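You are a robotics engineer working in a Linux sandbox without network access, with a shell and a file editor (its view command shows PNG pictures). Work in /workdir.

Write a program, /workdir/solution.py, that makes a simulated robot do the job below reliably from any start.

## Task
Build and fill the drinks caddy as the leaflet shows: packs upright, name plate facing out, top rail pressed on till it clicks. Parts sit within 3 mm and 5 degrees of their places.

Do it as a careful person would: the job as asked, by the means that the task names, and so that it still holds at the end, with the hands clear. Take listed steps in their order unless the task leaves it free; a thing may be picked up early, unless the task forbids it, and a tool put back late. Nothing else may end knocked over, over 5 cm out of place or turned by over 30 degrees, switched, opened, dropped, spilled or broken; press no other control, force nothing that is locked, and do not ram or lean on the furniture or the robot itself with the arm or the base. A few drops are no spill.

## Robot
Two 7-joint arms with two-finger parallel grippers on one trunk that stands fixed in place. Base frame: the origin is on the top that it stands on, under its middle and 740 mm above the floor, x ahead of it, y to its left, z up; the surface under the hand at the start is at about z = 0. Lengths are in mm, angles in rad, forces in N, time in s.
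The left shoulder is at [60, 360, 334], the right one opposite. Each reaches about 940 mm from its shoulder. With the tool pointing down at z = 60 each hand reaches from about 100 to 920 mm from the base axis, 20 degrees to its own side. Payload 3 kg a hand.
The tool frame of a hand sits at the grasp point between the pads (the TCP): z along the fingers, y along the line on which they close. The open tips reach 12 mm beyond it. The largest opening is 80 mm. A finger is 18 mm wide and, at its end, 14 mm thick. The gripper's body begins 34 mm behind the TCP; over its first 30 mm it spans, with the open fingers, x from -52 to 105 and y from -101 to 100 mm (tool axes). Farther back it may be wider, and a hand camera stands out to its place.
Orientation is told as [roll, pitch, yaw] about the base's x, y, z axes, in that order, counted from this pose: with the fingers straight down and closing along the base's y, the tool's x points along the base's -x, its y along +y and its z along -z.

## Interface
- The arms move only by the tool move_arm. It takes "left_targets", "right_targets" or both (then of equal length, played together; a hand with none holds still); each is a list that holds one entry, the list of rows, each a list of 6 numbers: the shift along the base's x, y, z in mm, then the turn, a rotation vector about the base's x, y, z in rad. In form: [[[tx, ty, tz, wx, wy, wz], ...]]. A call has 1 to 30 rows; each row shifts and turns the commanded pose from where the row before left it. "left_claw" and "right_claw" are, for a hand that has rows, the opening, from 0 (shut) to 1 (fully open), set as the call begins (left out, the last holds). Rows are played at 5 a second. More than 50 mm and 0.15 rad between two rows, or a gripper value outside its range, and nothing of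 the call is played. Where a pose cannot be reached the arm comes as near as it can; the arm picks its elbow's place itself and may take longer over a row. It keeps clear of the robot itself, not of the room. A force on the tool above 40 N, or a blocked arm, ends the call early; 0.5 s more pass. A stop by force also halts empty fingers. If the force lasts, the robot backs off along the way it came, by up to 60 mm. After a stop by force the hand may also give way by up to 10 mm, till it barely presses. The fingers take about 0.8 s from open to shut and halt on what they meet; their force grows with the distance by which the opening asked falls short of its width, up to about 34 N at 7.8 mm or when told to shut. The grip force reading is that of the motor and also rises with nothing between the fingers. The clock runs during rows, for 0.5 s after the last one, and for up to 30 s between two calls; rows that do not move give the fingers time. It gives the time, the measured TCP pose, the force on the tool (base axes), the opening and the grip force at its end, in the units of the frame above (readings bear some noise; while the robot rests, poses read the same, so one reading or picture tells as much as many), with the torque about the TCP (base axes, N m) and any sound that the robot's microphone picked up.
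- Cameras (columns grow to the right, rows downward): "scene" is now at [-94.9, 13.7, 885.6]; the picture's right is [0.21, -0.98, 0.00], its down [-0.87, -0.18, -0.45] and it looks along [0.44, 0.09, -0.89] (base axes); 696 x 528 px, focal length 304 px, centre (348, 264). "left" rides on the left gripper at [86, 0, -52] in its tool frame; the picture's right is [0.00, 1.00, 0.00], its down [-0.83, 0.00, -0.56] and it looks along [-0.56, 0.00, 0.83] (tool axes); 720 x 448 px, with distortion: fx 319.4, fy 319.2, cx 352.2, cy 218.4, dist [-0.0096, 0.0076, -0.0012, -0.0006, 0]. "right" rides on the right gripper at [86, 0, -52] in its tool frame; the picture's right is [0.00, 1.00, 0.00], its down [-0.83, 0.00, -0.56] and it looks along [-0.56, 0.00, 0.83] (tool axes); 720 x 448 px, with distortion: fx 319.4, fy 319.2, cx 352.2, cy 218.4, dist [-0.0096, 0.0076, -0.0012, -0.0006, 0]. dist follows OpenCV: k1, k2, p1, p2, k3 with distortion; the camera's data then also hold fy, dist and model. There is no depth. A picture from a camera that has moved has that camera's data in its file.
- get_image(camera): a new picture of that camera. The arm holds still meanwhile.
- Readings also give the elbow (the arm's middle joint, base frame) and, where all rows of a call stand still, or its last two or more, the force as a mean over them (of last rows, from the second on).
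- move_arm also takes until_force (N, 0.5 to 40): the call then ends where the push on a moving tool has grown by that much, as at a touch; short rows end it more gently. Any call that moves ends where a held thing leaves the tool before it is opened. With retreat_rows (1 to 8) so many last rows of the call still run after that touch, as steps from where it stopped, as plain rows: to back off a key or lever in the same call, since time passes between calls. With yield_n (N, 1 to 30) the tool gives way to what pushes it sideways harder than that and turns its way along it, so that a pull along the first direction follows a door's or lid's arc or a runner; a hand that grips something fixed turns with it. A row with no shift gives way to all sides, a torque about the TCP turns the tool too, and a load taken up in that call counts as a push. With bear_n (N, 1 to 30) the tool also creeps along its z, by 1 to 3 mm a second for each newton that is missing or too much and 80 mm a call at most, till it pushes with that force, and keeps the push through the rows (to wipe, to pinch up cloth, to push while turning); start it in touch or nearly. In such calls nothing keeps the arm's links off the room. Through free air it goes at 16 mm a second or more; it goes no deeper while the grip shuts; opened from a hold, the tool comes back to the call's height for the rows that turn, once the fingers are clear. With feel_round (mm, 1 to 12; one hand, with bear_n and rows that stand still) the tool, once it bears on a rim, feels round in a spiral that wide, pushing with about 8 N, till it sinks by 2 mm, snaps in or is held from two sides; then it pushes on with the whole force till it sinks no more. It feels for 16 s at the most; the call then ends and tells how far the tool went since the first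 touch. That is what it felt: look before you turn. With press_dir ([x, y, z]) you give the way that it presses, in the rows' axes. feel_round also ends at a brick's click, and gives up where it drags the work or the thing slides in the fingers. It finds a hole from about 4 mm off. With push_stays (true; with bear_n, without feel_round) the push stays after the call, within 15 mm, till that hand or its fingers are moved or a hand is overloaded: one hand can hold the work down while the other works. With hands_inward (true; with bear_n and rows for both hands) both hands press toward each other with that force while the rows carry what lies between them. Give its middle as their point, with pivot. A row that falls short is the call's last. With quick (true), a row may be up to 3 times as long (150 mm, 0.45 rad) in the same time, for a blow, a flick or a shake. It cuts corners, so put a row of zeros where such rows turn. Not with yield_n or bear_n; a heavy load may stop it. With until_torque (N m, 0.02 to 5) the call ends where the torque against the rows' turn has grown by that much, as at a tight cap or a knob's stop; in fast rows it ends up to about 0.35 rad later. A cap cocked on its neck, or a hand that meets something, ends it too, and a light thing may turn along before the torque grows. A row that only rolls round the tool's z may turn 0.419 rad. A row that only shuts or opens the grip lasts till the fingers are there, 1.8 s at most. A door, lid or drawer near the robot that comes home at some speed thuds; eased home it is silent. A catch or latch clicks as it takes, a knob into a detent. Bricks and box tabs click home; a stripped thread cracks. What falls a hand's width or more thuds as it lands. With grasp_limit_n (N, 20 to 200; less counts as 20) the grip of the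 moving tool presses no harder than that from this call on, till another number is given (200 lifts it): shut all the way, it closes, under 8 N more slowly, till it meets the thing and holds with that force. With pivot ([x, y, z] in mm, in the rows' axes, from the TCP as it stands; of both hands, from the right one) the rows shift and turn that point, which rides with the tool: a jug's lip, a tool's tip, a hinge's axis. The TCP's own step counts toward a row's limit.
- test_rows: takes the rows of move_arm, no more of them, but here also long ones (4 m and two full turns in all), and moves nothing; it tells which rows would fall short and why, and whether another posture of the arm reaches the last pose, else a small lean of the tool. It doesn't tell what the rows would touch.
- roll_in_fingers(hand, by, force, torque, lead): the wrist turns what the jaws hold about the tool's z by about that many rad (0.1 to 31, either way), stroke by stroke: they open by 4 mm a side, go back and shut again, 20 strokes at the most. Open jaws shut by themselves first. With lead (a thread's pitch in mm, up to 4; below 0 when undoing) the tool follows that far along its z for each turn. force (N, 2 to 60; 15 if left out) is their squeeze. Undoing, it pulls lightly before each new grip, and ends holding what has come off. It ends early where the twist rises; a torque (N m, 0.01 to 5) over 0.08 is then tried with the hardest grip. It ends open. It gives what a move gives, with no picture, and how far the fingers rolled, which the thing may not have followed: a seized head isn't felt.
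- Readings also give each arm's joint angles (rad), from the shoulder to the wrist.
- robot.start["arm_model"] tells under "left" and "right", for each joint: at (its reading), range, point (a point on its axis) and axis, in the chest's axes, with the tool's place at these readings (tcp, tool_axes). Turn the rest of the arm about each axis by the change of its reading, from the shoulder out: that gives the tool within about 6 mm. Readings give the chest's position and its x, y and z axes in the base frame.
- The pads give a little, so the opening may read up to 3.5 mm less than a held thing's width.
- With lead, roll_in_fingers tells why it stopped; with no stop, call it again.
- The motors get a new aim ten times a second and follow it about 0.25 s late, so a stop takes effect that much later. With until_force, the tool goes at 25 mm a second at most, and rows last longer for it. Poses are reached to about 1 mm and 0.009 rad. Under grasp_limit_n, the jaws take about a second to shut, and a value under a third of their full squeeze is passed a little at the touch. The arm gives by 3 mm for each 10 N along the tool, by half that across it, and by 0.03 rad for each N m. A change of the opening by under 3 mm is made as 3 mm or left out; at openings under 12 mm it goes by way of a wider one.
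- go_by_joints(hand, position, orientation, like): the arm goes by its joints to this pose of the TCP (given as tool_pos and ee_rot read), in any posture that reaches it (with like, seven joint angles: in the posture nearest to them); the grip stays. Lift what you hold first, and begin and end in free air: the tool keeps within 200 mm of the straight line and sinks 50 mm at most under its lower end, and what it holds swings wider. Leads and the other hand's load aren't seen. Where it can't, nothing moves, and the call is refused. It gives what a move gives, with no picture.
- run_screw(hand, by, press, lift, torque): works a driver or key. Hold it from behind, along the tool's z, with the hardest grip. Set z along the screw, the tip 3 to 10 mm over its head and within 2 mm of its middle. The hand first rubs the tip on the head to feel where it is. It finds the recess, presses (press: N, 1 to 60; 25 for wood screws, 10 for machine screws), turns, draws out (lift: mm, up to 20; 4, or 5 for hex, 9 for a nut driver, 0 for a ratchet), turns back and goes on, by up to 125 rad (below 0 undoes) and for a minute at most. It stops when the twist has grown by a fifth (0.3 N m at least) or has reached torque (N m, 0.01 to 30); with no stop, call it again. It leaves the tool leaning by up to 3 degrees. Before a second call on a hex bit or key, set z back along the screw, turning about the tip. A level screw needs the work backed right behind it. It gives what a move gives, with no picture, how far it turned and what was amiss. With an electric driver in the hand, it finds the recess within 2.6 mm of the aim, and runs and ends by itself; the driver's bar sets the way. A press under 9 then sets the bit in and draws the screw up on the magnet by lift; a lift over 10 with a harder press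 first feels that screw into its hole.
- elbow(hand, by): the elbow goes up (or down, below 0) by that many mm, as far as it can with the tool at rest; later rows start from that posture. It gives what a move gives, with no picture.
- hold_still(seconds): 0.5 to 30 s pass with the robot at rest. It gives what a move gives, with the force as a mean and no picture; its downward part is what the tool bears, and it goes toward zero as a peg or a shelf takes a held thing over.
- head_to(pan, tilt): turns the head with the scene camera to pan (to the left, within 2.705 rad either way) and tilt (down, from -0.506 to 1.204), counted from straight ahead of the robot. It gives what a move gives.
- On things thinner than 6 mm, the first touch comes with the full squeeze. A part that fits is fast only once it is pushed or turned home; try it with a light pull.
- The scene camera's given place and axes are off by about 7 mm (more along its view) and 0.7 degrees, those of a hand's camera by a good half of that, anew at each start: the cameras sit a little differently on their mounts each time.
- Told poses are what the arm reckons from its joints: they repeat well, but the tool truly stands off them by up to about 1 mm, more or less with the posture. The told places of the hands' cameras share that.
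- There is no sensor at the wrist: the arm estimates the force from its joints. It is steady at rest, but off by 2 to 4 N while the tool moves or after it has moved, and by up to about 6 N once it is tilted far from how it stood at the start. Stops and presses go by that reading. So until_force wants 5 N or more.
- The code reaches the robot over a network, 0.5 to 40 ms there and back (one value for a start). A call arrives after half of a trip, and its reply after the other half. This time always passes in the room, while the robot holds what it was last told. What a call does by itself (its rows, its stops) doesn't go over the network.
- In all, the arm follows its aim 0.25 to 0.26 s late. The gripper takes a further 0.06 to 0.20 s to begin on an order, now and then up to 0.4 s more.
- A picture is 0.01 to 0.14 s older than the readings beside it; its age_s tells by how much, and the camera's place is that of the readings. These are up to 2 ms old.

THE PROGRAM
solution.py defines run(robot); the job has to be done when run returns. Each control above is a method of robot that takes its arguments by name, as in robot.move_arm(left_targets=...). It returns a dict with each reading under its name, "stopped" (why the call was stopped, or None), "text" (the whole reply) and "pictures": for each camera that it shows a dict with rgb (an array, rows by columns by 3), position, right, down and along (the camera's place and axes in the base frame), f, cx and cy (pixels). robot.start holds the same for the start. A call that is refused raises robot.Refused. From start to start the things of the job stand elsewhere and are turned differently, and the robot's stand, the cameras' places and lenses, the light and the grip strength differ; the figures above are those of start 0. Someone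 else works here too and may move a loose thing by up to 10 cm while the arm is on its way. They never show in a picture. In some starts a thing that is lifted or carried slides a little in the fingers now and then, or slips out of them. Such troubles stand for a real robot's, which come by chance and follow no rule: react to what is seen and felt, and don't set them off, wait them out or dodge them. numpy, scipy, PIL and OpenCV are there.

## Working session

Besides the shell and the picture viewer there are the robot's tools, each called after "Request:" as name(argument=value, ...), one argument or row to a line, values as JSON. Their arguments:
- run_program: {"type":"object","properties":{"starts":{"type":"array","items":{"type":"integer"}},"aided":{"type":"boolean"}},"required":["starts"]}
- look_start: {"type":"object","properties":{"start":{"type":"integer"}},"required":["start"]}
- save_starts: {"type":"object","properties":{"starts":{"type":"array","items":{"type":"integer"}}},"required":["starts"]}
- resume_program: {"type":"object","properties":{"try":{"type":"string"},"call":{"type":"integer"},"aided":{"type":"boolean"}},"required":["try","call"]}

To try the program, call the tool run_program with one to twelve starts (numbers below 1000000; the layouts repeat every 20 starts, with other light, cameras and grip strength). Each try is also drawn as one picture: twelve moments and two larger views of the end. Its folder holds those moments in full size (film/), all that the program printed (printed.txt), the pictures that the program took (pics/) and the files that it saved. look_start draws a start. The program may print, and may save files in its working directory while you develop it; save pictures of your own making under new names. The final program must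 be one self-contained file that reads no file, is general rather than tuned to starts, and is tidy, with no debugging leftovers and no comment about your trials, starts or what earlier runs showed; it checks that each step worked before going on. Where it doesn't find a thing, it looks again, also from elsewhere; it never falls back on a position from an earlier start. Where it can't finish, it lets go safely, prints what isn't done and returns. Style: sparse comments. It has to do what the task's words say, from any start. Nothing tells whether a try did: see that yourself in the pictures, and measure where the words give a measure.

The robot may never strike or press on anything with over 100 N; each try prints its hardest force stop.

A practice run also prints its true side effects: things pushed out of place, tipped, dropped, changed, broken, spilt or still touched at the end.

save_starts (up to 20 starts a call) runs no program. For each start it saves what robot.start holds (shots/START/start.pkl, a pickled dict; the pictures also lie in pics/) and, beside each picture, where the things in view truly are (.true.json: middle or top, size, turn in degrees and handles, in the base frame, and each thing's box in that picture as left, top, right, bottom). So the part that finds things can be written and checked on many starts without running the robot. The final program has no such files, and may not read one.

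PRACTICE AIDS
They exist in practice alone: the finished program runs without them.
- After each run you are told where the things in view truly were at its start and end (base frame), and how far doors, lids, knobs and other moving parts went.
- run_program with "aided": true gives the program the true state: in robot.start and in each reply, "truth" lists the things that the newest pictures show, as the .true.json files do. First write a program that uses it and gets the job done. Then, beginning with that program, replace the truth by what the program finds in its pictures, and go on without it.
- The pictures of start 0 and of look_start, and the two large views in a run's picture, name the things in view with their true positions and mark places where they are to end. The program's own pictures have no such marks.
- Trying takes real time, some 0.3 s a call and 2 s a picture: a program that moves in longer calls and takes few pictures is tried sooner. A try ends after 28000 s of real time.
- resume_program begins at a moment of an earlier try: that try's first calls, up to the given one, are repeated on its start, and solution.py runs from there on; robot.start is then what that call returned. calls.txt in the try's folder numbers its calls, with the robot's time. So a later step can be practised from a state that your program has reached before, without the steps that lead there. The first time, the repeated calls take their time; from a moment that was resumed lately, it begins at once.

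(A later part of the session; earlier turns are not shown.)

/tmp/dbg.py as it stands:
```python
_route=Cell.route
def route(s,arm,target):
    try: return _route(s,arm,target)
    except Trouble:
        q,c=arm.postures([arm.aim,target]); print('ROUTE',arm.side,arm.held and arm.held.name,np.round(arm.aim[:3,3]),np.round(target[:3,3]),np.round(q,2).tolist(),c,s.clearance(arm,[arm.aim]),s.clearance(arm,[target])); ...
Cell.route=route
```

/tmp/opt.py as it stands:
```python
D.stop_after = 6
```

```bash
cd /workdir; K='INSTALL|TAKE|PRINT|CHECKED|HANDOVER|INSPECT|inspected|FIND AGAIN|found again|DRAG|dragged|DROPPED|lettering|PLATE|LAY|closed|grasp '; for s in 66 62; do echo == $s; grep -E "$K" runs/025_start$s/log.txt | grep -v 'close on' | cut -c1-230 | head -62; done
```

```text
== 66
[59 109s r239] === INSTALL name plate
[62 147s r281] lettering 1 [0.41499999165534973, 0.05999999865889549]
[62 147s r281] PLATE read [  -0.12   -0.26    0.09   -0.02   -0.02 -179.82]
[62 147s r284] TAKE cocoa right [ 362.8 -261.     9.5   -0.2    0.1   18.3] grasp [   0.     0.    72.  -180.   -11.5  -90. ] w 45.3 cost 1.5 goal [ 568. -200.    0.    0.    0.  -90.]
[71 164s r306] closed True [  -0.    -0.1   72.2 -180.   -11.6  -90. ]
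[74 173s r333] grasp cocoa pic 24 sup 0.78 change in tool [-0.16  0.05  0.45 -0.05  0.14  0.02] at [ 567.8 -200.2   24.6   -0.1    0.3  -89.9] truth cocoa drink pack [568.0, -200.0, 66.0] d=[-0.1 -0.4 -0.4] yaw -90.0 tilt 1
[78 178s r345] TAKE name plate right [ 317.8 -295.1   10.    -0.    -0.   -90. ] grasp [-16.    0.   31.  180.  -21.8  -0. ] w 4.2 cost 2.1 goal [268.6 139.5   9.4   0.   -0.  155.4]
[83 188s r364] closed True [-15.5  -0.   30.9 180.  -22.   -0. ]
[87 192s r375] DROPPED name plate [-7.43 -0.39  7.42 -0.   -0.   -0.05]
[87 192s r375] PRINT Trying again: test drop
[87 192s r375] FIND AGAIN name plate [ 309.9 -294.8   57.4    0.1    0.1  -93. ]
[101 216s r438] found again [ 274.7 -292.1   21.2  102.7   -0.4   89.8] truth name plate [292.0, -292.0, 17.0] d=[-0.8 -0.1  0.4] yaw -90.0 tilt 71 lost: []
[101 216s r440] === INSTALL name plate
[103 238s r472] lettering 1 [0.024000000208616257, 0.024000000208616257]
[103 238s r472] PLATE read [  0.44  -0.01   0.46 175.56  -0.36 -39.69]
[103 238s r475] DRAG name plate [ 275.1 -292.1   21.7 -102.7    0.4  -90.2]
[103 238s r483] PRINT Trying again: no grip suits it
[103 238s r485] === INSTALL name plate
[105 252s r507] lettering -1 [0.023000000044703484, 0.023000000044703484]
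[105 252s r507] PLATE read [ 0.2   0.08  0.42 -0.02  0.01 -0.13]
[105 252s r510] DRAG name plate [ 275.3 -292.    22.1 -102.7    0.4  -90.4]
[105 252s r517] PRINT Trying again: no grip suits it
[105 252s r520] === INSTALL name plate
[107 266s r545] lettering -1 [0.02199999988079071, 0.020999999716877937]
[107 266s r545] PLATE read [ 0.56 -0.   -0.05 -0.    0.    0.33]
[107 266s r547] DRAG name plate [ 275.9 -292.    22.  -102.7    0.4  -90. ]
[107 266s r553] PRINT Trying again: no grip suits it
[107 266s r556] === INSTALL name plate
[109 279s r579] lettering -1 [0.02199999988079071, 0.020999999716877937]
[109 279s r579] PLATE read [-0.08  0.02  0.01 -0.01  0.   -0.12]
[109 279s r581] DRAG name plate [ 275.8 -292.    22.  -102.7    0.4  -90.2]
[109 279s r588] PRINT Trying again: no grip suits it
[109 279s r590] === INSTALL name plate
[111 292s r609] lettering -1 [0.02199999988079071, 0.02199999988079071]
[111 292s r609] PLATE read [  33.21   -0.02   -7.48  -39.71    1.19 -175.52]
[111 292s r612] DRAG name plate [ 309.  -292.1   14.6  -77.3   -0.4   89.9]
[111 292s r616] PRINT Trying again: no grip suits it
[111 292s r616] PRINT Trying again: debug stop
[111 292s r616] PRINT Giving up: debug stop
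[111 292s r616] PRINT Not done: name plate, long side, long side, middle wall, divider, divider, divider, divider, divider, berry, coffee, chai, malt, orange, cocoa, lemon, mint, top rail
== 62
[55 101s r224] === INSTALL name plate
[58 139s r263] lettering 1 [0.2029999941587448, 0.03700000047683716]
[58 139s r263] PLATE read [   0.1    -0.48   -0.17   -0.06    0.01 -179.88]
[58 139s r265] TAKE berry right [ 379.4 -331.5    9.5   -0.1    0.2   90.8] grasp [  0.    0.   72.  180.  -11.5 180. ] w 25.3 cost 0.5 goal [ 568. -250.    0.    0.    0.    0.]
[67 153s r286] closed True [  0.    0.   71.6 180.  -11.6 180. ]
[70 161s r304] grasp berry pic 24 sup 0.87 change in tool [-0.   -0.26 -0.23  0.13 -0.1  -0.06] at [ 568.  -250.6   25.1   -0.2   -0.     0.2] truth berry drink pack [567.0, -250.0, 66.0] d=[ 1.  -0.5  0. ] yaw -180.0 tilt 0
[74 166s r317] TAKE name plate right [ 317.3 -294.3   10.    -0.     0.   -89.6] grasp [  0.    0.   27.  180.   21.8  -0. ] w 4.2 cost 3.7 goal [240.   14.4  10.   -0.    0.   -5.5]
[79 185s r351] closed True [  0.2  -0.   26.8 180.   21.5  -0. ]
[83 190s r365] DROPPED name plate [-3.6   4.8   9.97 -0.    0.    0.  ]
[83 190s r365] PRINT Trying again: test drop
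[83 190s r365] FIND AGAIN name plate [ 314.  -287.7   60.5   -0.2    0.1  -89.6]
[99 224s r444] found again [ 313.6 -288.3   19.8    0.2    0.    90.3] truth name plate [313.0, -288.0, 36.0] d=[ 0.6 -0.3  0.8] yaw -90.0 tilt 0 lost: []
[99 224s r444] === INSTALL name plate
[101 247s r476] lettering 1 [0.18400000035762787, 0.03099999949336052]
[101 247s r476] PLATE read [   0.81   -0.34   -1.14   -0.23   -0.03 -179.89]
[101 247s r477] TAKE name plate right [ 314.4 -288.6   18.7    0.     0.   -89.6] grasp [  0.    0.   27.  180.  -34.4 180. ] w 4.2 cost 4.1 goal [240.   14.4  10.   -0.    0.   -5.5]
[110 261s r504] closed True [  0.7   0.   28.  180.  -34.1 180. ]
[115 273s r547] grasp name plate pic 34 sup 0.80 change in tool [ 0.61 -0.28  0.19 -0.   -0.07 -0.02] at [239.9  14.5 119.6  -0.1   0.   -5.5] truth name plate [240.0, 15.0, 127.0] d=[-0.1 -0.5  9.6] yaw -6.0 tilt 3
[117 278s r563] grasp name plate pic 35 sup 0.84 change in tool [-0.02 -0.35  0.07 -0.02 -0.    0.35] at [239.2  14.   27.1  -0.2   0.   -5.8] truth name plate [240.0, 15.0, 35.0] d=[-0.8 -0.9  9.1] yaw -6.0 tilt 3
[138 309s r650] PRINT Trying again: it stopped 13 mm above its place
[138 309s r650] INSPECT name plate [   1.4    0.6   27.9  179.8  -34.2 -179.6]
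[146 326s r705] grasp name plate pic 37 sup 0.83 change in tool [ 0.29  0.35 -0.02  0.01 -0.   -0.09] at [ 570.2 -175.6  168.8   26.9  -17.3   -8.7] truth name plate [565.0, -182.0, 183.0] d=[-0.5 -0.5  0.3] yaw -9.0 tilt 32
[149 337s r732] inspected [   1.8    0.2   36.1  179.9  -31.  -179.7]
[151 341s r743] grasp name plate pic 38 sup 0.73 change in tool [-0.55  0.03 -0.09  0.    0.04 -0.03] at [239.8  13.9 119.6   0.1   0.1  -5.7] truth name plate [240.0, 14.0, 136.0] d=[-0.2 -0.2  0.6] yaw -6.0 tilt 0
[153 346s r752] grasp name plate pic 39 sup 0.76 change in tool [ 0.34 -0.11  0.05 -0.   -0.03 -0.02] at [240.1  14.   27.    0.1   0.1  -5.7] truth name plate [241.0, 14.0, 39.0] d=[-0.9 -0.   5. ] yaw -6.0 tilt 1
[160 360s r773] PRINT Trying again: it stopped 6 mm above its place
[160 360s r773] INSPECT name plate [   1.6    0.3   36.2  179.9  -31.  -179.8]
[166 376s r818] grasp name plate pic 41 sup 0.77 change in tool [ 0.22  0.13 -0.03  0.    0.01  0.  ] at [ 570.4 -173.3  164.1   27.1  -16.5   -8.1] truth name plate [566.0, -180.0, 178.0] d=[-0.9 -0.4  0.6] yaw -8.0 tilt 32
[169 387s r837] inspected [   2.2    0.2   40.7  179.9  -30.2 -179.8]
[171 391s r848] grasp name plate pic 42 sup 0.73 change in tool [ 0.07  0.    0.02 -0.   -0.01  0.01] at [239.3  13.7 119.4  -0.1   0.4  -5.5] truth name plate [239.0, 14.0, 133.0] d=[ 0.4 -0.2  3.4] yaw -5.0 tilt 1
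[173 396s r860] grasp name plate pic 43 sup 0.75 change in tool [ 0.   -0.04 -0.02 -0.    0.01  0.01] at [237.3  14.1  26.1  -0.   -0.1  -5.9] truth name plate [237.0, 14.0, 40.0] d=[0.3 0.1 3.1] yaw -6.0 tilt 1
[182 410s r887] CHECKED name plate True truth name plate [237.0, 15.0, 27.0] d=[ 0.9 -0.2 -0.4] yaw -6.0 tilt 0
[184 413s r894] lettering -1 [0.2759999930858612, 0.017999999225139618]
[184 413s r894] PLATE read [-0.28  0.77  0.48  0.   -0.   -0.15]
[184 413s r897] === INSTALL long side
[184 413s r897] TAKE long side left [295.7 396.2  10.1   0.1   0.   92.7] grasp [  0.    0.   49.  180.  -34.4 180. ] w 6.0 cost 4.2 goal [248.6 116.3   9.6   0.    0.   -6. ]
[192 432s r926] closed True [ -0.2   0.   49.4 180.  -34.1 180. ]
[196 436s r937] DROPPED long side [-4.06 -0.18 -0.79 -0.01  0.1  -0.05]
[196 436s r937] PRINT Trying again: test drop
[196 436s r937] FIND AGAIN long side [286.1 397.2  49.6   5.8   0.1  90.4]
[208 452s r1011] PRINT Looking again: the long side is missing
[224 503s r1135] found again [294.3 395.4  23.6  98.7   0.2  90.8] truth long side [321.0, 396.0, 19.0] d=[-0.  -0.3  0.5] yaw -89.0 tilt 101 lost: []
[224 503s r1143] === INSTALL long side
[224 503s r1144] TAKE long side left [230.6 393.1  10.1   0.2  -0.   92.7] grasp [ 84.    0.   46.  180.   34.4  -0. ] w 6.0 cost 5.7 goal [248.6 116.3   9.6   0.    0.   -6. ]
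[229 543s r1189] closed True [ 83.8   0.   46.2 180.   34.6  -0. ]
[232 549s r1206] grasp long side pic 58 sup 0.74 change in tool [-0.9  -0.5   0.    0.07  0.05  0.21] at [248.2 116.7 140.5  -0.2   0.1  -6.2] truth long side [248.0, 116.0, 166.0] d=[0.3 0.8 1.5] yaw 174.0 tilt 0
[234 555s r1218] grasp long side pic 59 sup 0.70 change in tool [-0.34 -0.39 -0.    0.08  0.02  0.17] at [247.6 117.2  27.9  -0.3   0.   -6.4] truth long side [248.0, 116.0, 53.0] d=[-0.4  1.3  1.9] yaw 174.0 tilt 0
[243 570s r1249] CHECKED long side True truth long side [249.0, 116.0, 37.0] d=[-0.7  0.2  0.1] yaw 174.0 tilt 0
[243 570s r1252] === INSTALL long side
[243 570s r1255] DRAG long side [294.3 395.4  23.6  98.7   0.2  90.8]
[248 596s r1290] dragged [-18.31  -0.25  -2.09   0.3   -8.65   0.  ]
[248 596s r1290] PRINT Trying again: the long side lay where no grip suited it
[248 596s r1290] FIND AGAIN long side [276.  395.1  21.5  90.    0.   90.8]
[264 619s r1383] found again [ 284.2  398.2   27.8 -105.2    0.   -87.4] truth long side [310.0, 399.0, 20.0] d=[0.2 0.4 0.7] yaw -87.0 tilt 106 lost: []
[264 619s r1386] === INSTALL long side
[264 619s r1389] DRAG long side [ 284.2  398.2   27.8 -105.2    0.   -87.4]
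[269 665s r1450] dragged [  2.73 -59.94   0.     0.     0.     0.  ]
[269 665s r1450] PRINT Trying again: the long side lay where no grip suited it
[269 665s r1450] FIND AGAIN long side [ 286.9  338.2   27.8 -105.2    0.   -87.4]
[285 688s r1530] found again [ 289.1  338.2   27.2 -105.1    0.   -87.3] truth long side [315.0, 339.0, 20.0] d=[0.2 0.4 0.1] yaw -87.0 tilt 105 lost: []
[285 688s r1530] PRINT Trying again: debug stop
[285 688s r1530] PRINT Trying again: debug stop
```

```bash
cd /workdir; K='INSTALL|TAKE|PRINT|CHECKED|HANDOVER|INSPECT|inspected|FIND AGAIN|found again|DRAG|dragged|DROPPED|lettering|PLATE|LAY'; for s in 68; do echo == $s; grep -E "$K" runs/025_start$s/log.txt | grep -v 'close on' | cut -c1-200 | head -50; done
```

```text
== 68
[55 107s r236] === INSTALL name plate
[57 141s r271] lettering 1 [0.3009999990463257, 0.03500000014901161]
[57 141s r271] PLATE read [   0.1     0.24    0.3    -0.04   -0.07 -179.98]
[57 141s r275] TAKE cocoa right [ 395.6 -164.9    9.5   -0.1   -0.1   37.2] grasp [  0.    0.   72.  180.   11.5  -0. ] w 25.3 cost 0.2 goal [ 568. -250.    0.    0.    0.    0.]
[78 190s r390] TAKE name plate right [ 317.8 -194.9   10.1    0.    -0.   -89.9] grasp [  0.    0.   31.  180.  -34.4  -0. ] w 4.2 cost 4.1 goal [259.  256.    9.3   0.1  -0.2 178.1]
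[87 204s r418] DROPPED name plate [ 7.63  6.23 -2.6  -0.   -0.14 -0.02]
[87 204s r418] PRINT Trying again: test drop
[87 204s r418] FIND AGAIN name plate [ 329.6 -188.9   47.3    8.1    0.4  -91.1]
[99 226s r481] found again [ 320.  -189.2   23.8  108.7    0.3   90. ] truth name plate [337.0, -189.0, 17.0] d=[-0.9 -0.2  1.3] yaw -90.0 tilt 71 lost: []
[99 226s r483] === INSTALL name plate
[101 251s r524] lettering 1 [0.023000000044703484, 0.02199999988079071]
[101 251s r524] PLATE read [  0.04   0.24  -0.09 170.42  -0.09 -57.83]
[101 251s r531] TAKE berry right [ 379.7 -232.8    9.5   -0.1    0.1   90.5] grasp [  0.    0.   72.  180.  -11.5 180. ] w 25.3 cost 0.2 goal [ 568. -350.    0.    0.    0.    0.]
[113 280s r615] TAKE lemon right [ 445.5 -232.9    9.5   -0.1    0.1   90.3] grasp [  0.    0.   72.  180.  -11.5 180. ] w 25.3 cost 0.2 goal [ 474. -350.    0.    0.    0.    0.]
[125 305s r677] TAKE name plate right [ 320.  -189.    23.7 -108.7   -0.3  -89.9] grasp [ 25.   -9.   15.6 -81.4   0.    0. ] w 34.245856806214555 cost 14.6 goal None
[127 312s r689] FIND AGAIN name plate [ 320.  -189.    23.7 -108.7   -0.3  -89.9]
[139 334s r760] found again [ 325.2 -221.2   13.2   91.6    0.1   89.8] truth name plate [343.0, -221.0, 12.0] d=[-0.8 -0.3  0.7] yaw -90.0 tilt 90 lost: []
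[139 334s r763] TAKE name plate left [ 325.2 -221.2   13.2   91.6    0.1   89.8] grasp [-25.   11.7  17.   90.    0.    0. ] w 34.0 cost 20.2 goal None
[150 382s r830] HANDOVER from left name plate [-24.8  11.5  17.   90.    0.   -0.3]
[162 410s r901] HANDOVER from right name plate [ 16.5   0.    6.3   0.  -34.2   0. ]
[178 443s r999] HANDOVER from left name plate [ -31.9    0.     6.7    0.   -45.7 -180. ]
[203 500s r1146] CHECKED name plate True truth name plate [259.0, 257.0, 27.0] d=[-0.7  0.1 -0.5] yaw -2.0 tilt 180
[209 519s r1173] lettering 1 [0.029999999329447746, 0.04399999976158142]
[209 519s r1173] PLATE read [  -0.09   -0.39   34.51 -179.89    6.29    0.01]
[209 519s r1173] PRINT Trying again: the name plate is the wrong way round
[209 519s r1175] === INSTALL name plate
[211 522s r1180] lettering -1 [0.04600000008940697, 0.026000000536441803]
[211 522s r1180] PLATE read [ 0.05  0.54  0.03 -0.   -0.01  0.23]
[211 522s r1182] TAKE name plate left [258.3 257.2  44.  180.    0.  178. ] grasp [16.   0.   3.   0.  34.4  0. ] w 4.2 cost 8.2 goal None
[220 540s r1208] HANDOVER from left name plate [15.8  0.   3.4  0.  34.1  0. ]
[223 554s r1248] INSPECT name plate [15.7  0.   3.4 -0.  34.  -0. ]
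[229 582s r1313] inspected [15.6  0.   2.8 -0.  34.5 -0. ]
[229 582s r1313] HANDOVER from left name plate [15.6  0.   2.8 -0.  34.5 -0. ]
[232 598s r1356] INSPECT name plate [15.7 -0.   2.8 -0.  34.4 -0. ]
[238 628s r1427] inspected [15.6  0.   3.4 -0.  34.1 -0. ]
[238 628s r1427] HANDOVER from left name plate [15.6  0.   3.4 -0.  34.1 -0. ]
[241 645s r1475] INSPECT name plate [15.5  0.   3.4 -0.1 34.1 -0.1]
[247 671s r1543] inspected [15.5  0.   3.1 -0.1 34.  -0.1]
[247 671s r1543] HANDOVER from left name plate [15.5  0.   3.1 -0.1 34.  -0.1]
[250 686s r1582] INSPECT name plate [15.5  0.1  3.1 -0.1 34.  -0.1]
[256 712s r1657] inspected [15.5  0.   3.2 -0.1 34.2 -0.1]
[256 712s r1657] HANDOVER from left name plate [15.5  0.   3.2 -0.1 34.2 -0.1]
[259 726s r1696] INSPECT name plate [15.4  0.   3.2 -0.1 34.2 -0.1]
[265 751s r1763] inspected [15.2  0.   3.2 -0.1 34.2 -0.1]
[265 751s r1763] HANDOVER from left name plate [15.2  0.   3.2 -0.1 34.2 -0.1]
[268 768s r1808] INSPECT name plate [15.3  0.   3.2 -0.1 34.2 -0.1]
[274 794s r1882] inspected [15.2  0.   3.8 -0.1 34.2 -0.1]
[274 794s r1882] PRINT Trying again: it cannot be held as it has to be
[274 794s r1882] INSPECT name plate [15.2  0.   3.8 -0.1 34.2 -0.1]
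[279 808s r1922] inspected [15.   0.   4.2 -0.1 34.3 -0.1]
```

```bash
cd /workdir; grep -E "^\[(22[0-9]|23[0-2]) " runs/025_start68/log.txt | grep -v lag | cut -c1-250; grep -B3 -A3 "40" runs/025_start62/log.txt | grep -i "STOP" | cut -c1-250 | head; cat dev/om.py | head -20; ls runs/025_start68 | grep -E "^o0(5|6)" | tr '\n' ' '
```

```text
[220 540s r1208]     move_arm l 4 {} p [242.4, 257.5, 80.5] F [0.1, 0.1, 0.3] w 3.5 gf 36.9  
[220 540s r1208] taken True
[220 540s r1208] HANDOVER from left name plate [15.8  0.   3.4  0.  34.1  0. ]
[221 553s r1245]     move_arm l 30 {} p [560.3, -189.8, 201.2] F [0.2, -0.4, 0.7] w 3.5 gf 37.0  
[222 554s r1246]     move_arm l 2 {} p [559.9, -189.2, 200.3] F [0.0, -0.4, 0.3] w 3.5 gf 36.8  
[223 554s r1248] grasp name plate pic 58 sup 0.42 change in tool [ 0.05 -0.02  0.03  0.    0.05  0.  ] at [ 562.6 -194.2  215.  -159.9   58.7  102.5] truth name plate [560.0, -209.0, 207.0] d=[-0.2  0.2 -0.3] yaw -78.0 tilt 119
[223 554s r1248] INSPECT name plate [15.7  0.   3.4 -0.  34.  -0. ]
[224 568s r1279]     move_arm l 30 {} p [467.8, -52.5, 261.0] F [-0.3, -0.7, 0.1] w 3.5 gf 36.8  
[225 570s r1285]     move_arm l 9 {} p [560.1, -189.2, 200.3] F [-1.1, -0.5, 0.4] w 3.5 gf 37.4  
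[226 575s r1294]     move_arm r 19 {'right_claw': 1.0} p [565.1, -323.8, 284.4] F [-1.3, -2.1, 1.1] w 79.7 gf 0.1  
[228 575s r1303] grasp name plate pic 60 sup 0.74 change in tool [-0.8  -0.   -0.15  0.    0.11  0.01] at [ 551.5 -183.9  212.1  145.    40.4  -24.5] truth name plate [540.0, -189.0, 202.0] d=[-0.8 -0.  -0.5] yaw 156.0 tilt 129
[229 582s r1313]     move_arm r 18 {} p [470.6, -742.1, 273.7] F [0.1, 0.4, -0.2] w 79.7 gf 0.0  
[229 582s r1313] inspected [15.6  0.   2.8 -0.  34.5 -0. ]
[229 582s r1313] HANDOVER from left name plate [15.6  0.   2.8 -0.  34.5 -0. ]
[230 596s r1348]     move_arm l 30 {} p [441.9, -22.0, 242.1] F [-0.5, 1.1, -1.4] w 3.5 gf 37.1  
[231 598s r1354]     move_arm l 9 {} p [559.7, -189.9, 200.0] F [-0.7, -1.4, 0.4] w 3.5 gf 37.4  
[232 598s r1356] grasp name plate pic 61 sup 0.39 change in tool [-0.08  0.06 -0.01  0.01  0.04  0.01] at [ 562.3 -195.4  214.4 -160.    58.9  102.2] truth name plate [559.0, -209.0, 207.0] d=[ 0.5 -1.  -0.9] yaw -78.0 tilt 120
[232 598s r1356] INSPECT name plate [15.7 -0.   2.8 -0.  34.4 -0. ]
[128 294s r610]     move_arm r 10 {'until_force': 7} p [240.7, 14.1, 54.1] F [2.4, 0.8, 2.1] w 3.1 gf 43.3 STOP in row 3 (right hand): touch 
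[137 308s r646]     move_arm r 10 {'until_force': 7} p [240.9, 13.8, 50.3] F [1.7, 0.1, 2.7] w 3.1 gf 43.3 STOP in row 5 (right hand): touch 
[138 309s r650] PRINT Trying again: it stopped 13 mm above its place
[156 352s r759]     move_arm r 10 {'until_force': 7} p [240.0, 14.9, 56.5] F [-0.5, -1.6, 1.4] w 3.1 gf 42.5 STOP in row 8 (right hand): touch 
[158 355s r764]     move_arm r 10 {'until_force': 7} p [240.2, 15.2, 55.2] F [0.8, 0.4, 0.3] w 3.1 gf 43.1 STOP in row 9 (right hand): touch 
[159 359s r770]     move_arm r 14 {'until_force': 14} p [239.8, 15.2, 51.6] F [4.8, -1.9, 0.6] w 3.1 gf 42.6 STOP in row 14 (right hand): touch 
[175 400s r869]     move_arm r 10 {'until_force': 7} p [238.8, 14.7, 57.3] F [0.1, -0.3, 0.9] w 2.8 gf 43.1 STOP in row 9 (right hand): touch 
[176 403s r876]     move_arm r 14 {'until_force': 14} p [239.9, 14.7, 54.0] F [4.5, -0.8, -0.2] w 2.8 gf 43.2 STOP in row 14 (right hand): touch 
[236 559s r1228]     move_arm l 10 {'until_force': 7} p [331.3, 107.6, 58.4] F [1.2, -0.3, 0.0] w 5.6 gf 43.6 STOP in row 9 (left hand): touch 
[237 562s r1235]     move_arm l 11 {'until_force': 14} p [333.1, 107.1, 57.1] F [-2.9, -1.3, 0.4] w 5.6 gf 43.4 STOP in row 11 (left hand): touch 
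import sys,glob
from PIL import Image, ImageDraw
import argparse
a=argparse.ArgumentParser(); a.add_argument('dir'); a.add_argument('ids',nargs='*'); a.add_argument('-c',type=int,default=2); a.add_argument('-s',type=float,default=1); a.add_argument('-b',default=None)
a=a.parse_args(); ims=[]
for i in a.ids:
    for f in sorted(glob.glob(f'{a.dir}/o{int(i):03d}_*.jpg')):
        im=Image.open(f)
        if a.b: im=im.crop(eval(a.b))
        im=im.resize((int(im.width*a.s),int(im.height*a.s)),Image.LANCZOS); ImageDraw.Draw(im).text((3,3),f.split('/')[-1],fill=(255,255,0)); ims.append(im)
w,h=ims[0].size; M=Image.new('RGB',(w*a.c,h*((len(ims)+a.c-1)//a.c)))
for i,im in enumerate(ims): M.paste(im,((i%a.c)*w,(i//a.c)*h))
M.save('v/m.png')
o050_grasp_nameplate.jpg o051_pass_nameplate.jpg o052_grasp_nameplate.jpg o052_spot_base.jpg o053_grasp_nameplate.jpg o053_spot_base.jpg o054_sits_nameplate.jpg o054_spot_base.jpg o055_spot_nameplate.jpg o056_spot_nameplate.jpg o057_spot_nameplate.jpg o058_grasp_nameplate.jpg o060_grasp_nameplate.jpg o061_grasp_nameplate.jpg o063_grasp_nameplate.jpg o064_grasp_nameplate.jpg o066_grasp_nameplate.jpg o067_grasp_nameplate.jpg o069_grasp_nameplate.jpg 
```

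```bash
cd /workdir && wc -l src/*.py && cat dev/dbg.py && cat dev/md.sh dev/mk.sh dev/slip.py
```

```text
   180 src/a_geom.py
   220 src/b_parts.py
   224 src/c_vision.py
   292 src/d_search.py
   186 src/e_arm.py
   177 src/f_cell.py
   247 src/g_scene.py
   396 src/h_handling.py
   293 src/i_job.py
  2215 total


# ======== debugging wrapper
import json, time, pickle, base64, zlib, traceback, io
np.set_printoptions(precision=2, suppress=True, linewidth=200)
class D:
    calls = 0; t = 0; pics = 0; truth = {}; t0 = time.time(); n = 0; depth = 0; stop_after = None; state = None; overlays = True; troubles = 0; max_troubles = 10
_log = open('log.txt', 'w')
def log(*a):
    print('[%d %.0fs r%.0f]' % (D.calls, D.t, time.time() - D.t0), *a, file=_log, flush=True)
def P(T): return np.r_[T[:3, 3], np.degrees(Rotation.from_matrix(T[:3, :3]).as_euler('xyz'))].round(1) if T is not None else None
def G(A, B):
    g = gap(A, B); return np.r_[g[:3], np.degrees(g[3:])].round(2)
_print = print
def print(*a, **k):
    if 'file' not in k:
        log('PRINT', *a); D.troubles += 1
        if D.troubles > D.max_troubles: D.max_troubles = 1e9; raise RuntimeError('too many troubles')
    _print(*a, **k)
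class Spy:
    def __init__(s, r): s._r = r; s.start = r.start; s.Refused = r.Refused
    def __getattr__(s, name):
        f = getattr(s._r, name)
        def g(*a, **k):
            rep = f(*a, **k); D.calls += 1; D.t = rep.get('time_s', D.t)
            if name == 'get_image':
                D.pics += 1; tr = rep.get('truth')
                if tr: D.truth = tr if isinstance(tr, list) else tr['things']
            else:
                h = 'left' if 'left_targets' in k or k.get('hand') == 'left' else 'right'
                rows = k.get(h + '_targets', [[]])[0]
                extra = [l for l in rep['text'].split('\n') if not l.startswith(('left_', 'right_', 'time_s', 'chest', 'head pan', 'truth', 'stopped in', 'left joints', 'right joints'))]
                log('   ', name, h[0], len(rows), {a: (round(b, 2) if isinstance(b, float) else b) for a, b in k.items() if 'targets' not in a and a not in ('position', 'like', 'orientation')}, 'p', rep[h + '_tool_pos'], 'F', rep[h + '_force'], 'w', rep[h + '_width'], 'gf', rep[h + '_finger_force'], 'STOP %s' % rep['stopped'].replace('the force on the tool changed by as much as was asked', 'touch').split('; the commanded')[0][8:] if rep['stopped'] else '', ' | '.join(extra)[:300])
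            return rep
        return g
def _draw(v, items, screens=()):
    sc = 1.5; im = (255 * (v.rgb / 255) ** 0.8).astype(np.uint8); im = cv2.resize(im, None, fx=sc, fy=sc, interpolation=cv2.INTER_CUBIC)
    for shape, T in items:
        E = Edges(v, shape, T, 4, screens)
        if not E.count: continue
        off, r = E.match(1.5); ed = shape.outline(apply(inv(T), v.camera[:3, 3]))
        for k, o, rr in zip(E.index, off, r):
            uv = (v.project(apply(T, ed[k, :6].reshape(2, 3))) + .5) * sc - .5
            col = (0, 255, 0) if abs(o) < 0.7 and rr > .3 else (255, 255, 0) if abs(o) < 1.5 and rr > .3 else (255, 0, 0)
            m = uv.mean(0); uv = m + (uv - m) * 0.5
            cv2.line(im, tuple((uv[0] * 16).astype(int)), tuple((uv[1] * 16).astype(int)), col, 1, cv2.LINE_AA, 4)
    return np.ascontiguousarray(im[::-1, ::-1])
def overlay(tag, v, items, screens=()):
    if D.overlays: cv2.imwrite('o%03d_%s.jpg' % (getattr(v, 'pic', 0), tag.replace(' ', '')), _draw(v, items, screens)[..., ::-1], [1, 85])
def nearest(thing, T=None):
    T = thing.T if T is None else T
    if not D.truth: return ''
    c = apply(T, (thing.shape.lo + thing.shape.hi) / 2); t = min(D.truth, key=lambda t: norm(c - t['centre']))
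    return 'truth %s %s d=%s yaw %s tilt %s' % (t['name'], t['centre'], (c - t['centre']).round(1), t.get('yaw'), t.get('tilt'))
SHAPES = {k: v for k, v in list(globals().items()) if isinstance(v, Shape)}
class Pk(pickle.Pickler):
    def persistent_id(s, o):
        if isinstance(o, Spy): return 'robot'
        if isinstance(o, Shape):
            for k, v in SHAPES.items():
                if v is o: return k
        if isinstance(o, View): return 'view'
    def reducer_override(s, o):
        if isinstance(o, type) and globals().get(o.__name__) is o and o.__name__ in ('Job', 'Arm', 'Thing', 'Shape', 'Grip'): return eval, (o.__name__,)
        return NotImplemented
class Unpk(pickle.Unpickler):
    def persistent_load(s, k): return s.robot if k == 'robot' else None if k == 'view' else SHAPES[k]
    def find_class(s, m, n): return (lambda name: globals()[name]) if n == 'eval' else super().find_class(m, n)
def dump(o, name):
    b = io.BytesIO(); Pk(b).dump(o); open(name, 'wb').write(b.getvalue())
def wrapm(cls, name):
    def deco(f):
        if hasattr(cls, name):
            orig = getattr(cls, name); setattr(cls, name, lambda s, *a, **k: f(orig, s, *a, **k))
    return deco
@wrapm(Arm, 'rows')
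def _(o, s, *a, **k):
    r = o(s, *a, **k); log('      lag', G(s.aim, s.T), 'q', s.q); return r
_views = {}
@wrapm(Arm, 'look')
def _(o, s):
    v = o(s); v.pic = D.pics; D.last = v
    _views[v.pic] = dict(side=s.side, T=s.T, mount=s.mount, mount_error=s.mount_error, width=s.width, doubt=s.doubt, held=s.held and s.held.name, grasp=s.grasp, call=D.calls, truth=D.truth,
        things=[(t.name, [k for k, x in SHAPES.items() if x is t.shape][0], t.T, t.home, t.lost) for t in D.job.things])
    return v
@wrapm(Job, 'spot')
def _(o, s, views, thing, *a, **k):
    before = thing.T; r = o(s, views, thing, *a, **k)
    log('spot', thing.name, 'pic', views[0].pic, r, 'sup %.2f' % support(views, s.looks_of(thing), thing.T, s.screens(thing)), P(thing.T), 'moved', G(before, thing.T), nearest(thing))
    overlay('spot_' + thing.name, views[0], [(s.looks_of(thing), thing.T)], s.screens(thing))
    return r
@wrapm(Job, 'feel_grasp')
def _(o, s, arm, view, *a, **k):
    before = arm.grasp; r = o(s, arm, view, *a, **k); T = view.tool @ inv(arm.grasp)
    log('grasp', arm.held.name, 'pic', view.pic, 'sup %.2f' % r, 'change in tool', G(inv(before), inv(arm.grasp)), 'at', P(T), nearest(arm.held, T))
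    overlay('grasp_' + arm.held.name, view, [(arm.held.shape, T)])
    return r
@wrapm(Job, 'take')
def _(o, s, thing, grip, *a, **k):
    log('TAKE', thing.name, grip.arm.side, P(thing.T), 'grasp', P(grip.grasp), 'w', grip.width, 'cost %.1f' % grip.cost, 'goal', P(grip.goal)); r = o(s, thing, grip, *a, **k); log('taken', r); return r
@wrapm(Job, 'let_go')
def _(o, s, arm, *a, **k):
    if arm.held: log('let go', arm.held.name, 'on base', P(inv(s.base.T) @ arm.T @ inv(arm.grasp)))
    return o(s, arm, *a, **k)
@wrapm(Job, 'align')
def _(o, s, arm, target, *a, **k):
    log('align from', G(arm.T, target)); r = o(s, arm, target, *a, **k); log('align to', G(arm.T, target)); return r
@wrapm(Job, 'creep')
def _(o, s, arm, *a, **k):
    r = o(s, arm, *a, **k); log('crept to', P(inv(s.base.T) @ arm.T @ inv(arm.grasp))); return r
@wrapm(Job, 'check')
def _(o, s, arm, thing, home):
    ok = False
    try: o(s, arm, thing, home); ok = True
    finally: log('CHECKED', thing.name, ok, nearest(thing))
@wrapm(Job, 'read_plate')
def _(o, s, plate):
    T = plate.T; o(s, plate); log('PLATE read', G(T, plate.T))
_lettering = lettering
def lettering(*a):
    r = _lettering(*a); log('lettering', a[2], r and np.round(r, 3).tolist()); return r
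@wrapm(Job, 'drag')
def _(o, s, thing, goals):
    T = thing.T; log('DRAG', thing.name, P(T)); o(s, thing, goals); log('dragged', G(T, thing.T))
@wrapm(Job, 'lay_down')
def _(o, s, arm): log('LAY DOWN', arm.held.name); o(s, arm)
@wrapm(Job, 'hand_over')
def _(o, s, giver, *a, **k):
    log('HANDOVER from', giver.side, giver.held.name, P(giver.grasp)); return o(s, giver, *a, **k)
@wrapm(Job, 'close_on')
def _(o, s, thing, grip, away):
    log('close on', thing.name, grip.arm.side, P(thing.T), 'grasp', P(grip.grasp), nearest(thing))
    if away is not EZ: overlay('pass_' + thing.name, D.last, [(thing.shape, thing.T)])
    r = o(s, thing, grip, away); log('closed', r, P(grip.arm.grasp)); return r
@wrapm(Job, 'inspect')
def _(o, s, arm):
    log('INSPECT', arm.held.name, P(arm.grasp)); r = o(s, arm); log('inspected', P(arm.grasp)); return r
@wrapm(Job, 'unfold')
def _(o, s, arm): log('UNFOLD', arm.q); o(s, arm); log('unfolded', arm.q)
@wrapm(Job, 'straighten')
def _(o, s, a):
    q = a.q; o(s, a)
    if abs(q[2]) > 0.4: log('STRAIGHTEN', a.side, q, '->', a.q, 'lag', G(a.aim, a.T))
@wrapm(Job, 'tamp')
def _(o, s, arm, thing, high): log('TAMP', thing.name, high); o(s, arm, thing, high)
@wrapm(Job, 'sits')
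def _(o, s, views, thing, home):
    r = o(s, views, thing, home); log('sits', thing.name, r, 'pic', views[0].pic, 'lost', thing.lost, G(s.base.T @ home, thing.T)); overlay('sits_' + thing.name, views[0], [(thing.shape, thing.T)], s.screens(thing)); return r
@wrapm(Job, 'rock')
def _(o, s, arm, *a):
    r = o(s, arm, *a); log('ROCKED to', P(inv(s.base.T) @ arm.T @ inv(arm.grasp))); return r
@wrapm(Job, 'set_down')
def _(o, s, grip):
    log('SET DOWN', grip.arm.held.name, P(grip.goal)); return o(s, grip)
@wrapm(Job, 'find_again')
def _(o, s, thing):
    log('FIND AGAIN', thing.name, P(thing.T)); o(s, thing); log('found again', P(thing.T), nearest(thing), 'lost:', [t.name for t in s.things if t.lost]); overlay('again_' + thing.name, D.last, [(thing.shape, thing.T)], s.screens(thing))
@wrapm(Job, 'go')
def _(o, s, arm, target, *a, **k):
    try: return o(s, arm, target, *a, **k)
    except Trouble: log('go failed', arm.side, P(target), 'at', P(arm.T), 'q', arm.q, 'planned', arm.postures([target])[0][0]); raise
@wrapm(Job, 'survey')
def _(o, s):
    o(s)
    for t in s.things: log('found', t.name, P(t.T))
    for a in s.arms.values(): log('mount', a.side, G(np.eye(4), a.mount_error))
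@wrapm(Job, 'easiest')
def _(o, s, *a):
    D.n += 1; dump(s, 'state_%04d.pkl' % D.calls); dump(_views, 'views.pkl')
    if D.stop_after is not None and D.n > D.stop_after: raise Trouble('debug stop')
    r = o(s, *a); log('=== INSTALL', r[1].name); return r
@wrapm(Job, '__init__')
def _(o, s, robot):
    D.job = s
    if D.state:
        u = Unpk(io.BytesIO(zlib.decompress(base64.b64decode(D.state)))); u.robot = robot; old = u.load(); s.__dict__.update(old.__dict__)
        type(s).survey = lambda s: None
    else: o(s, robot)
_run = run
def run(robot):
    try: _run(Spy(robot))
    except Exception:
        log(traceback.format_exc()); _print(traceback.format_exc()[-600:])
    dump(_views, 'views.pkl'); log('END')
#!/bin/bash
# md.sh [stop_after|None] [state.pkl] [extra.py]
cd /workdir
echo "D.stop_after = ${1:-None}" > /tmp/opt.py
if [ -n "$2" ] && [ "$2" != "-" ]; then python3 -c "
import base64,zlib,sys
print('D.state = %r' % base64.b64encode(zlib.compress(open('$2','rb').read())).decode())" >> /tmp/opt.py; fi
dev/mk.sh dev/dbg.py /tmp/opt.py $3
#!/bin/bash
cd /workdir; cat src/[a-y]_*.py "$@" > solution.py; python3 -m py_compile solution.py

# ---- test: let parts fall after lifting them
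D.max_troubles = 40; D.rng = None; D.dropped = {}
DROPS = {PLATE: 1, SIDE: 1, MIDDLE: 1, DIVIDER: 2, PACK: 2, RAIL: 1}
@wrapm(Job, 'take')
def _(o, s, thing, grip):
    r = o(s, thing, grip); arm = grip.arm
    if D.rng is None: D.rng = np.random.default_rng(int(abs(s.base.T[0, 3]) * 1000))
    rng = D.rng; done = D.dropped.setdefault(thing.shape, [])
    if not r or thing in done or len(done) >= DROPS[thing.shape] or rng.random() > {DIVIDER: .6, PACK: .4, SIDE: .7}.get(thing.shape, 1): return r
    done.append(thing); T = arm.T @ inv(arm.grasp)
    side = rng.uniform(2, 8) * rng.choice([-1, 1]) * (1 + (thing.shape in (PACK, MIDDLE)))
    tw = np.r_[T[:3, 1] * side + T[:3, 0] * rng.normal() * 4 + EZ * rng.uniform(-12, 10), T[:3, 0] * rng.normal() * 0.1 * (1 + 1.5 * (thing.shape is PACK)) + EZ * rng.normal() * 0.04]
    arm.follow(line(arm.aim, nudged(arm.aim, tw)), rest=1)
    arm.held = None; thing.T = arm.T @ inv(arm.grasp); thing.lost = True
    arm.rows([STILL], arm.opening + 14); arm.shift(EZ * 30)
    log('DROPPED', thing.name, tw.round(2))
    raise Trouble('test drop')
```

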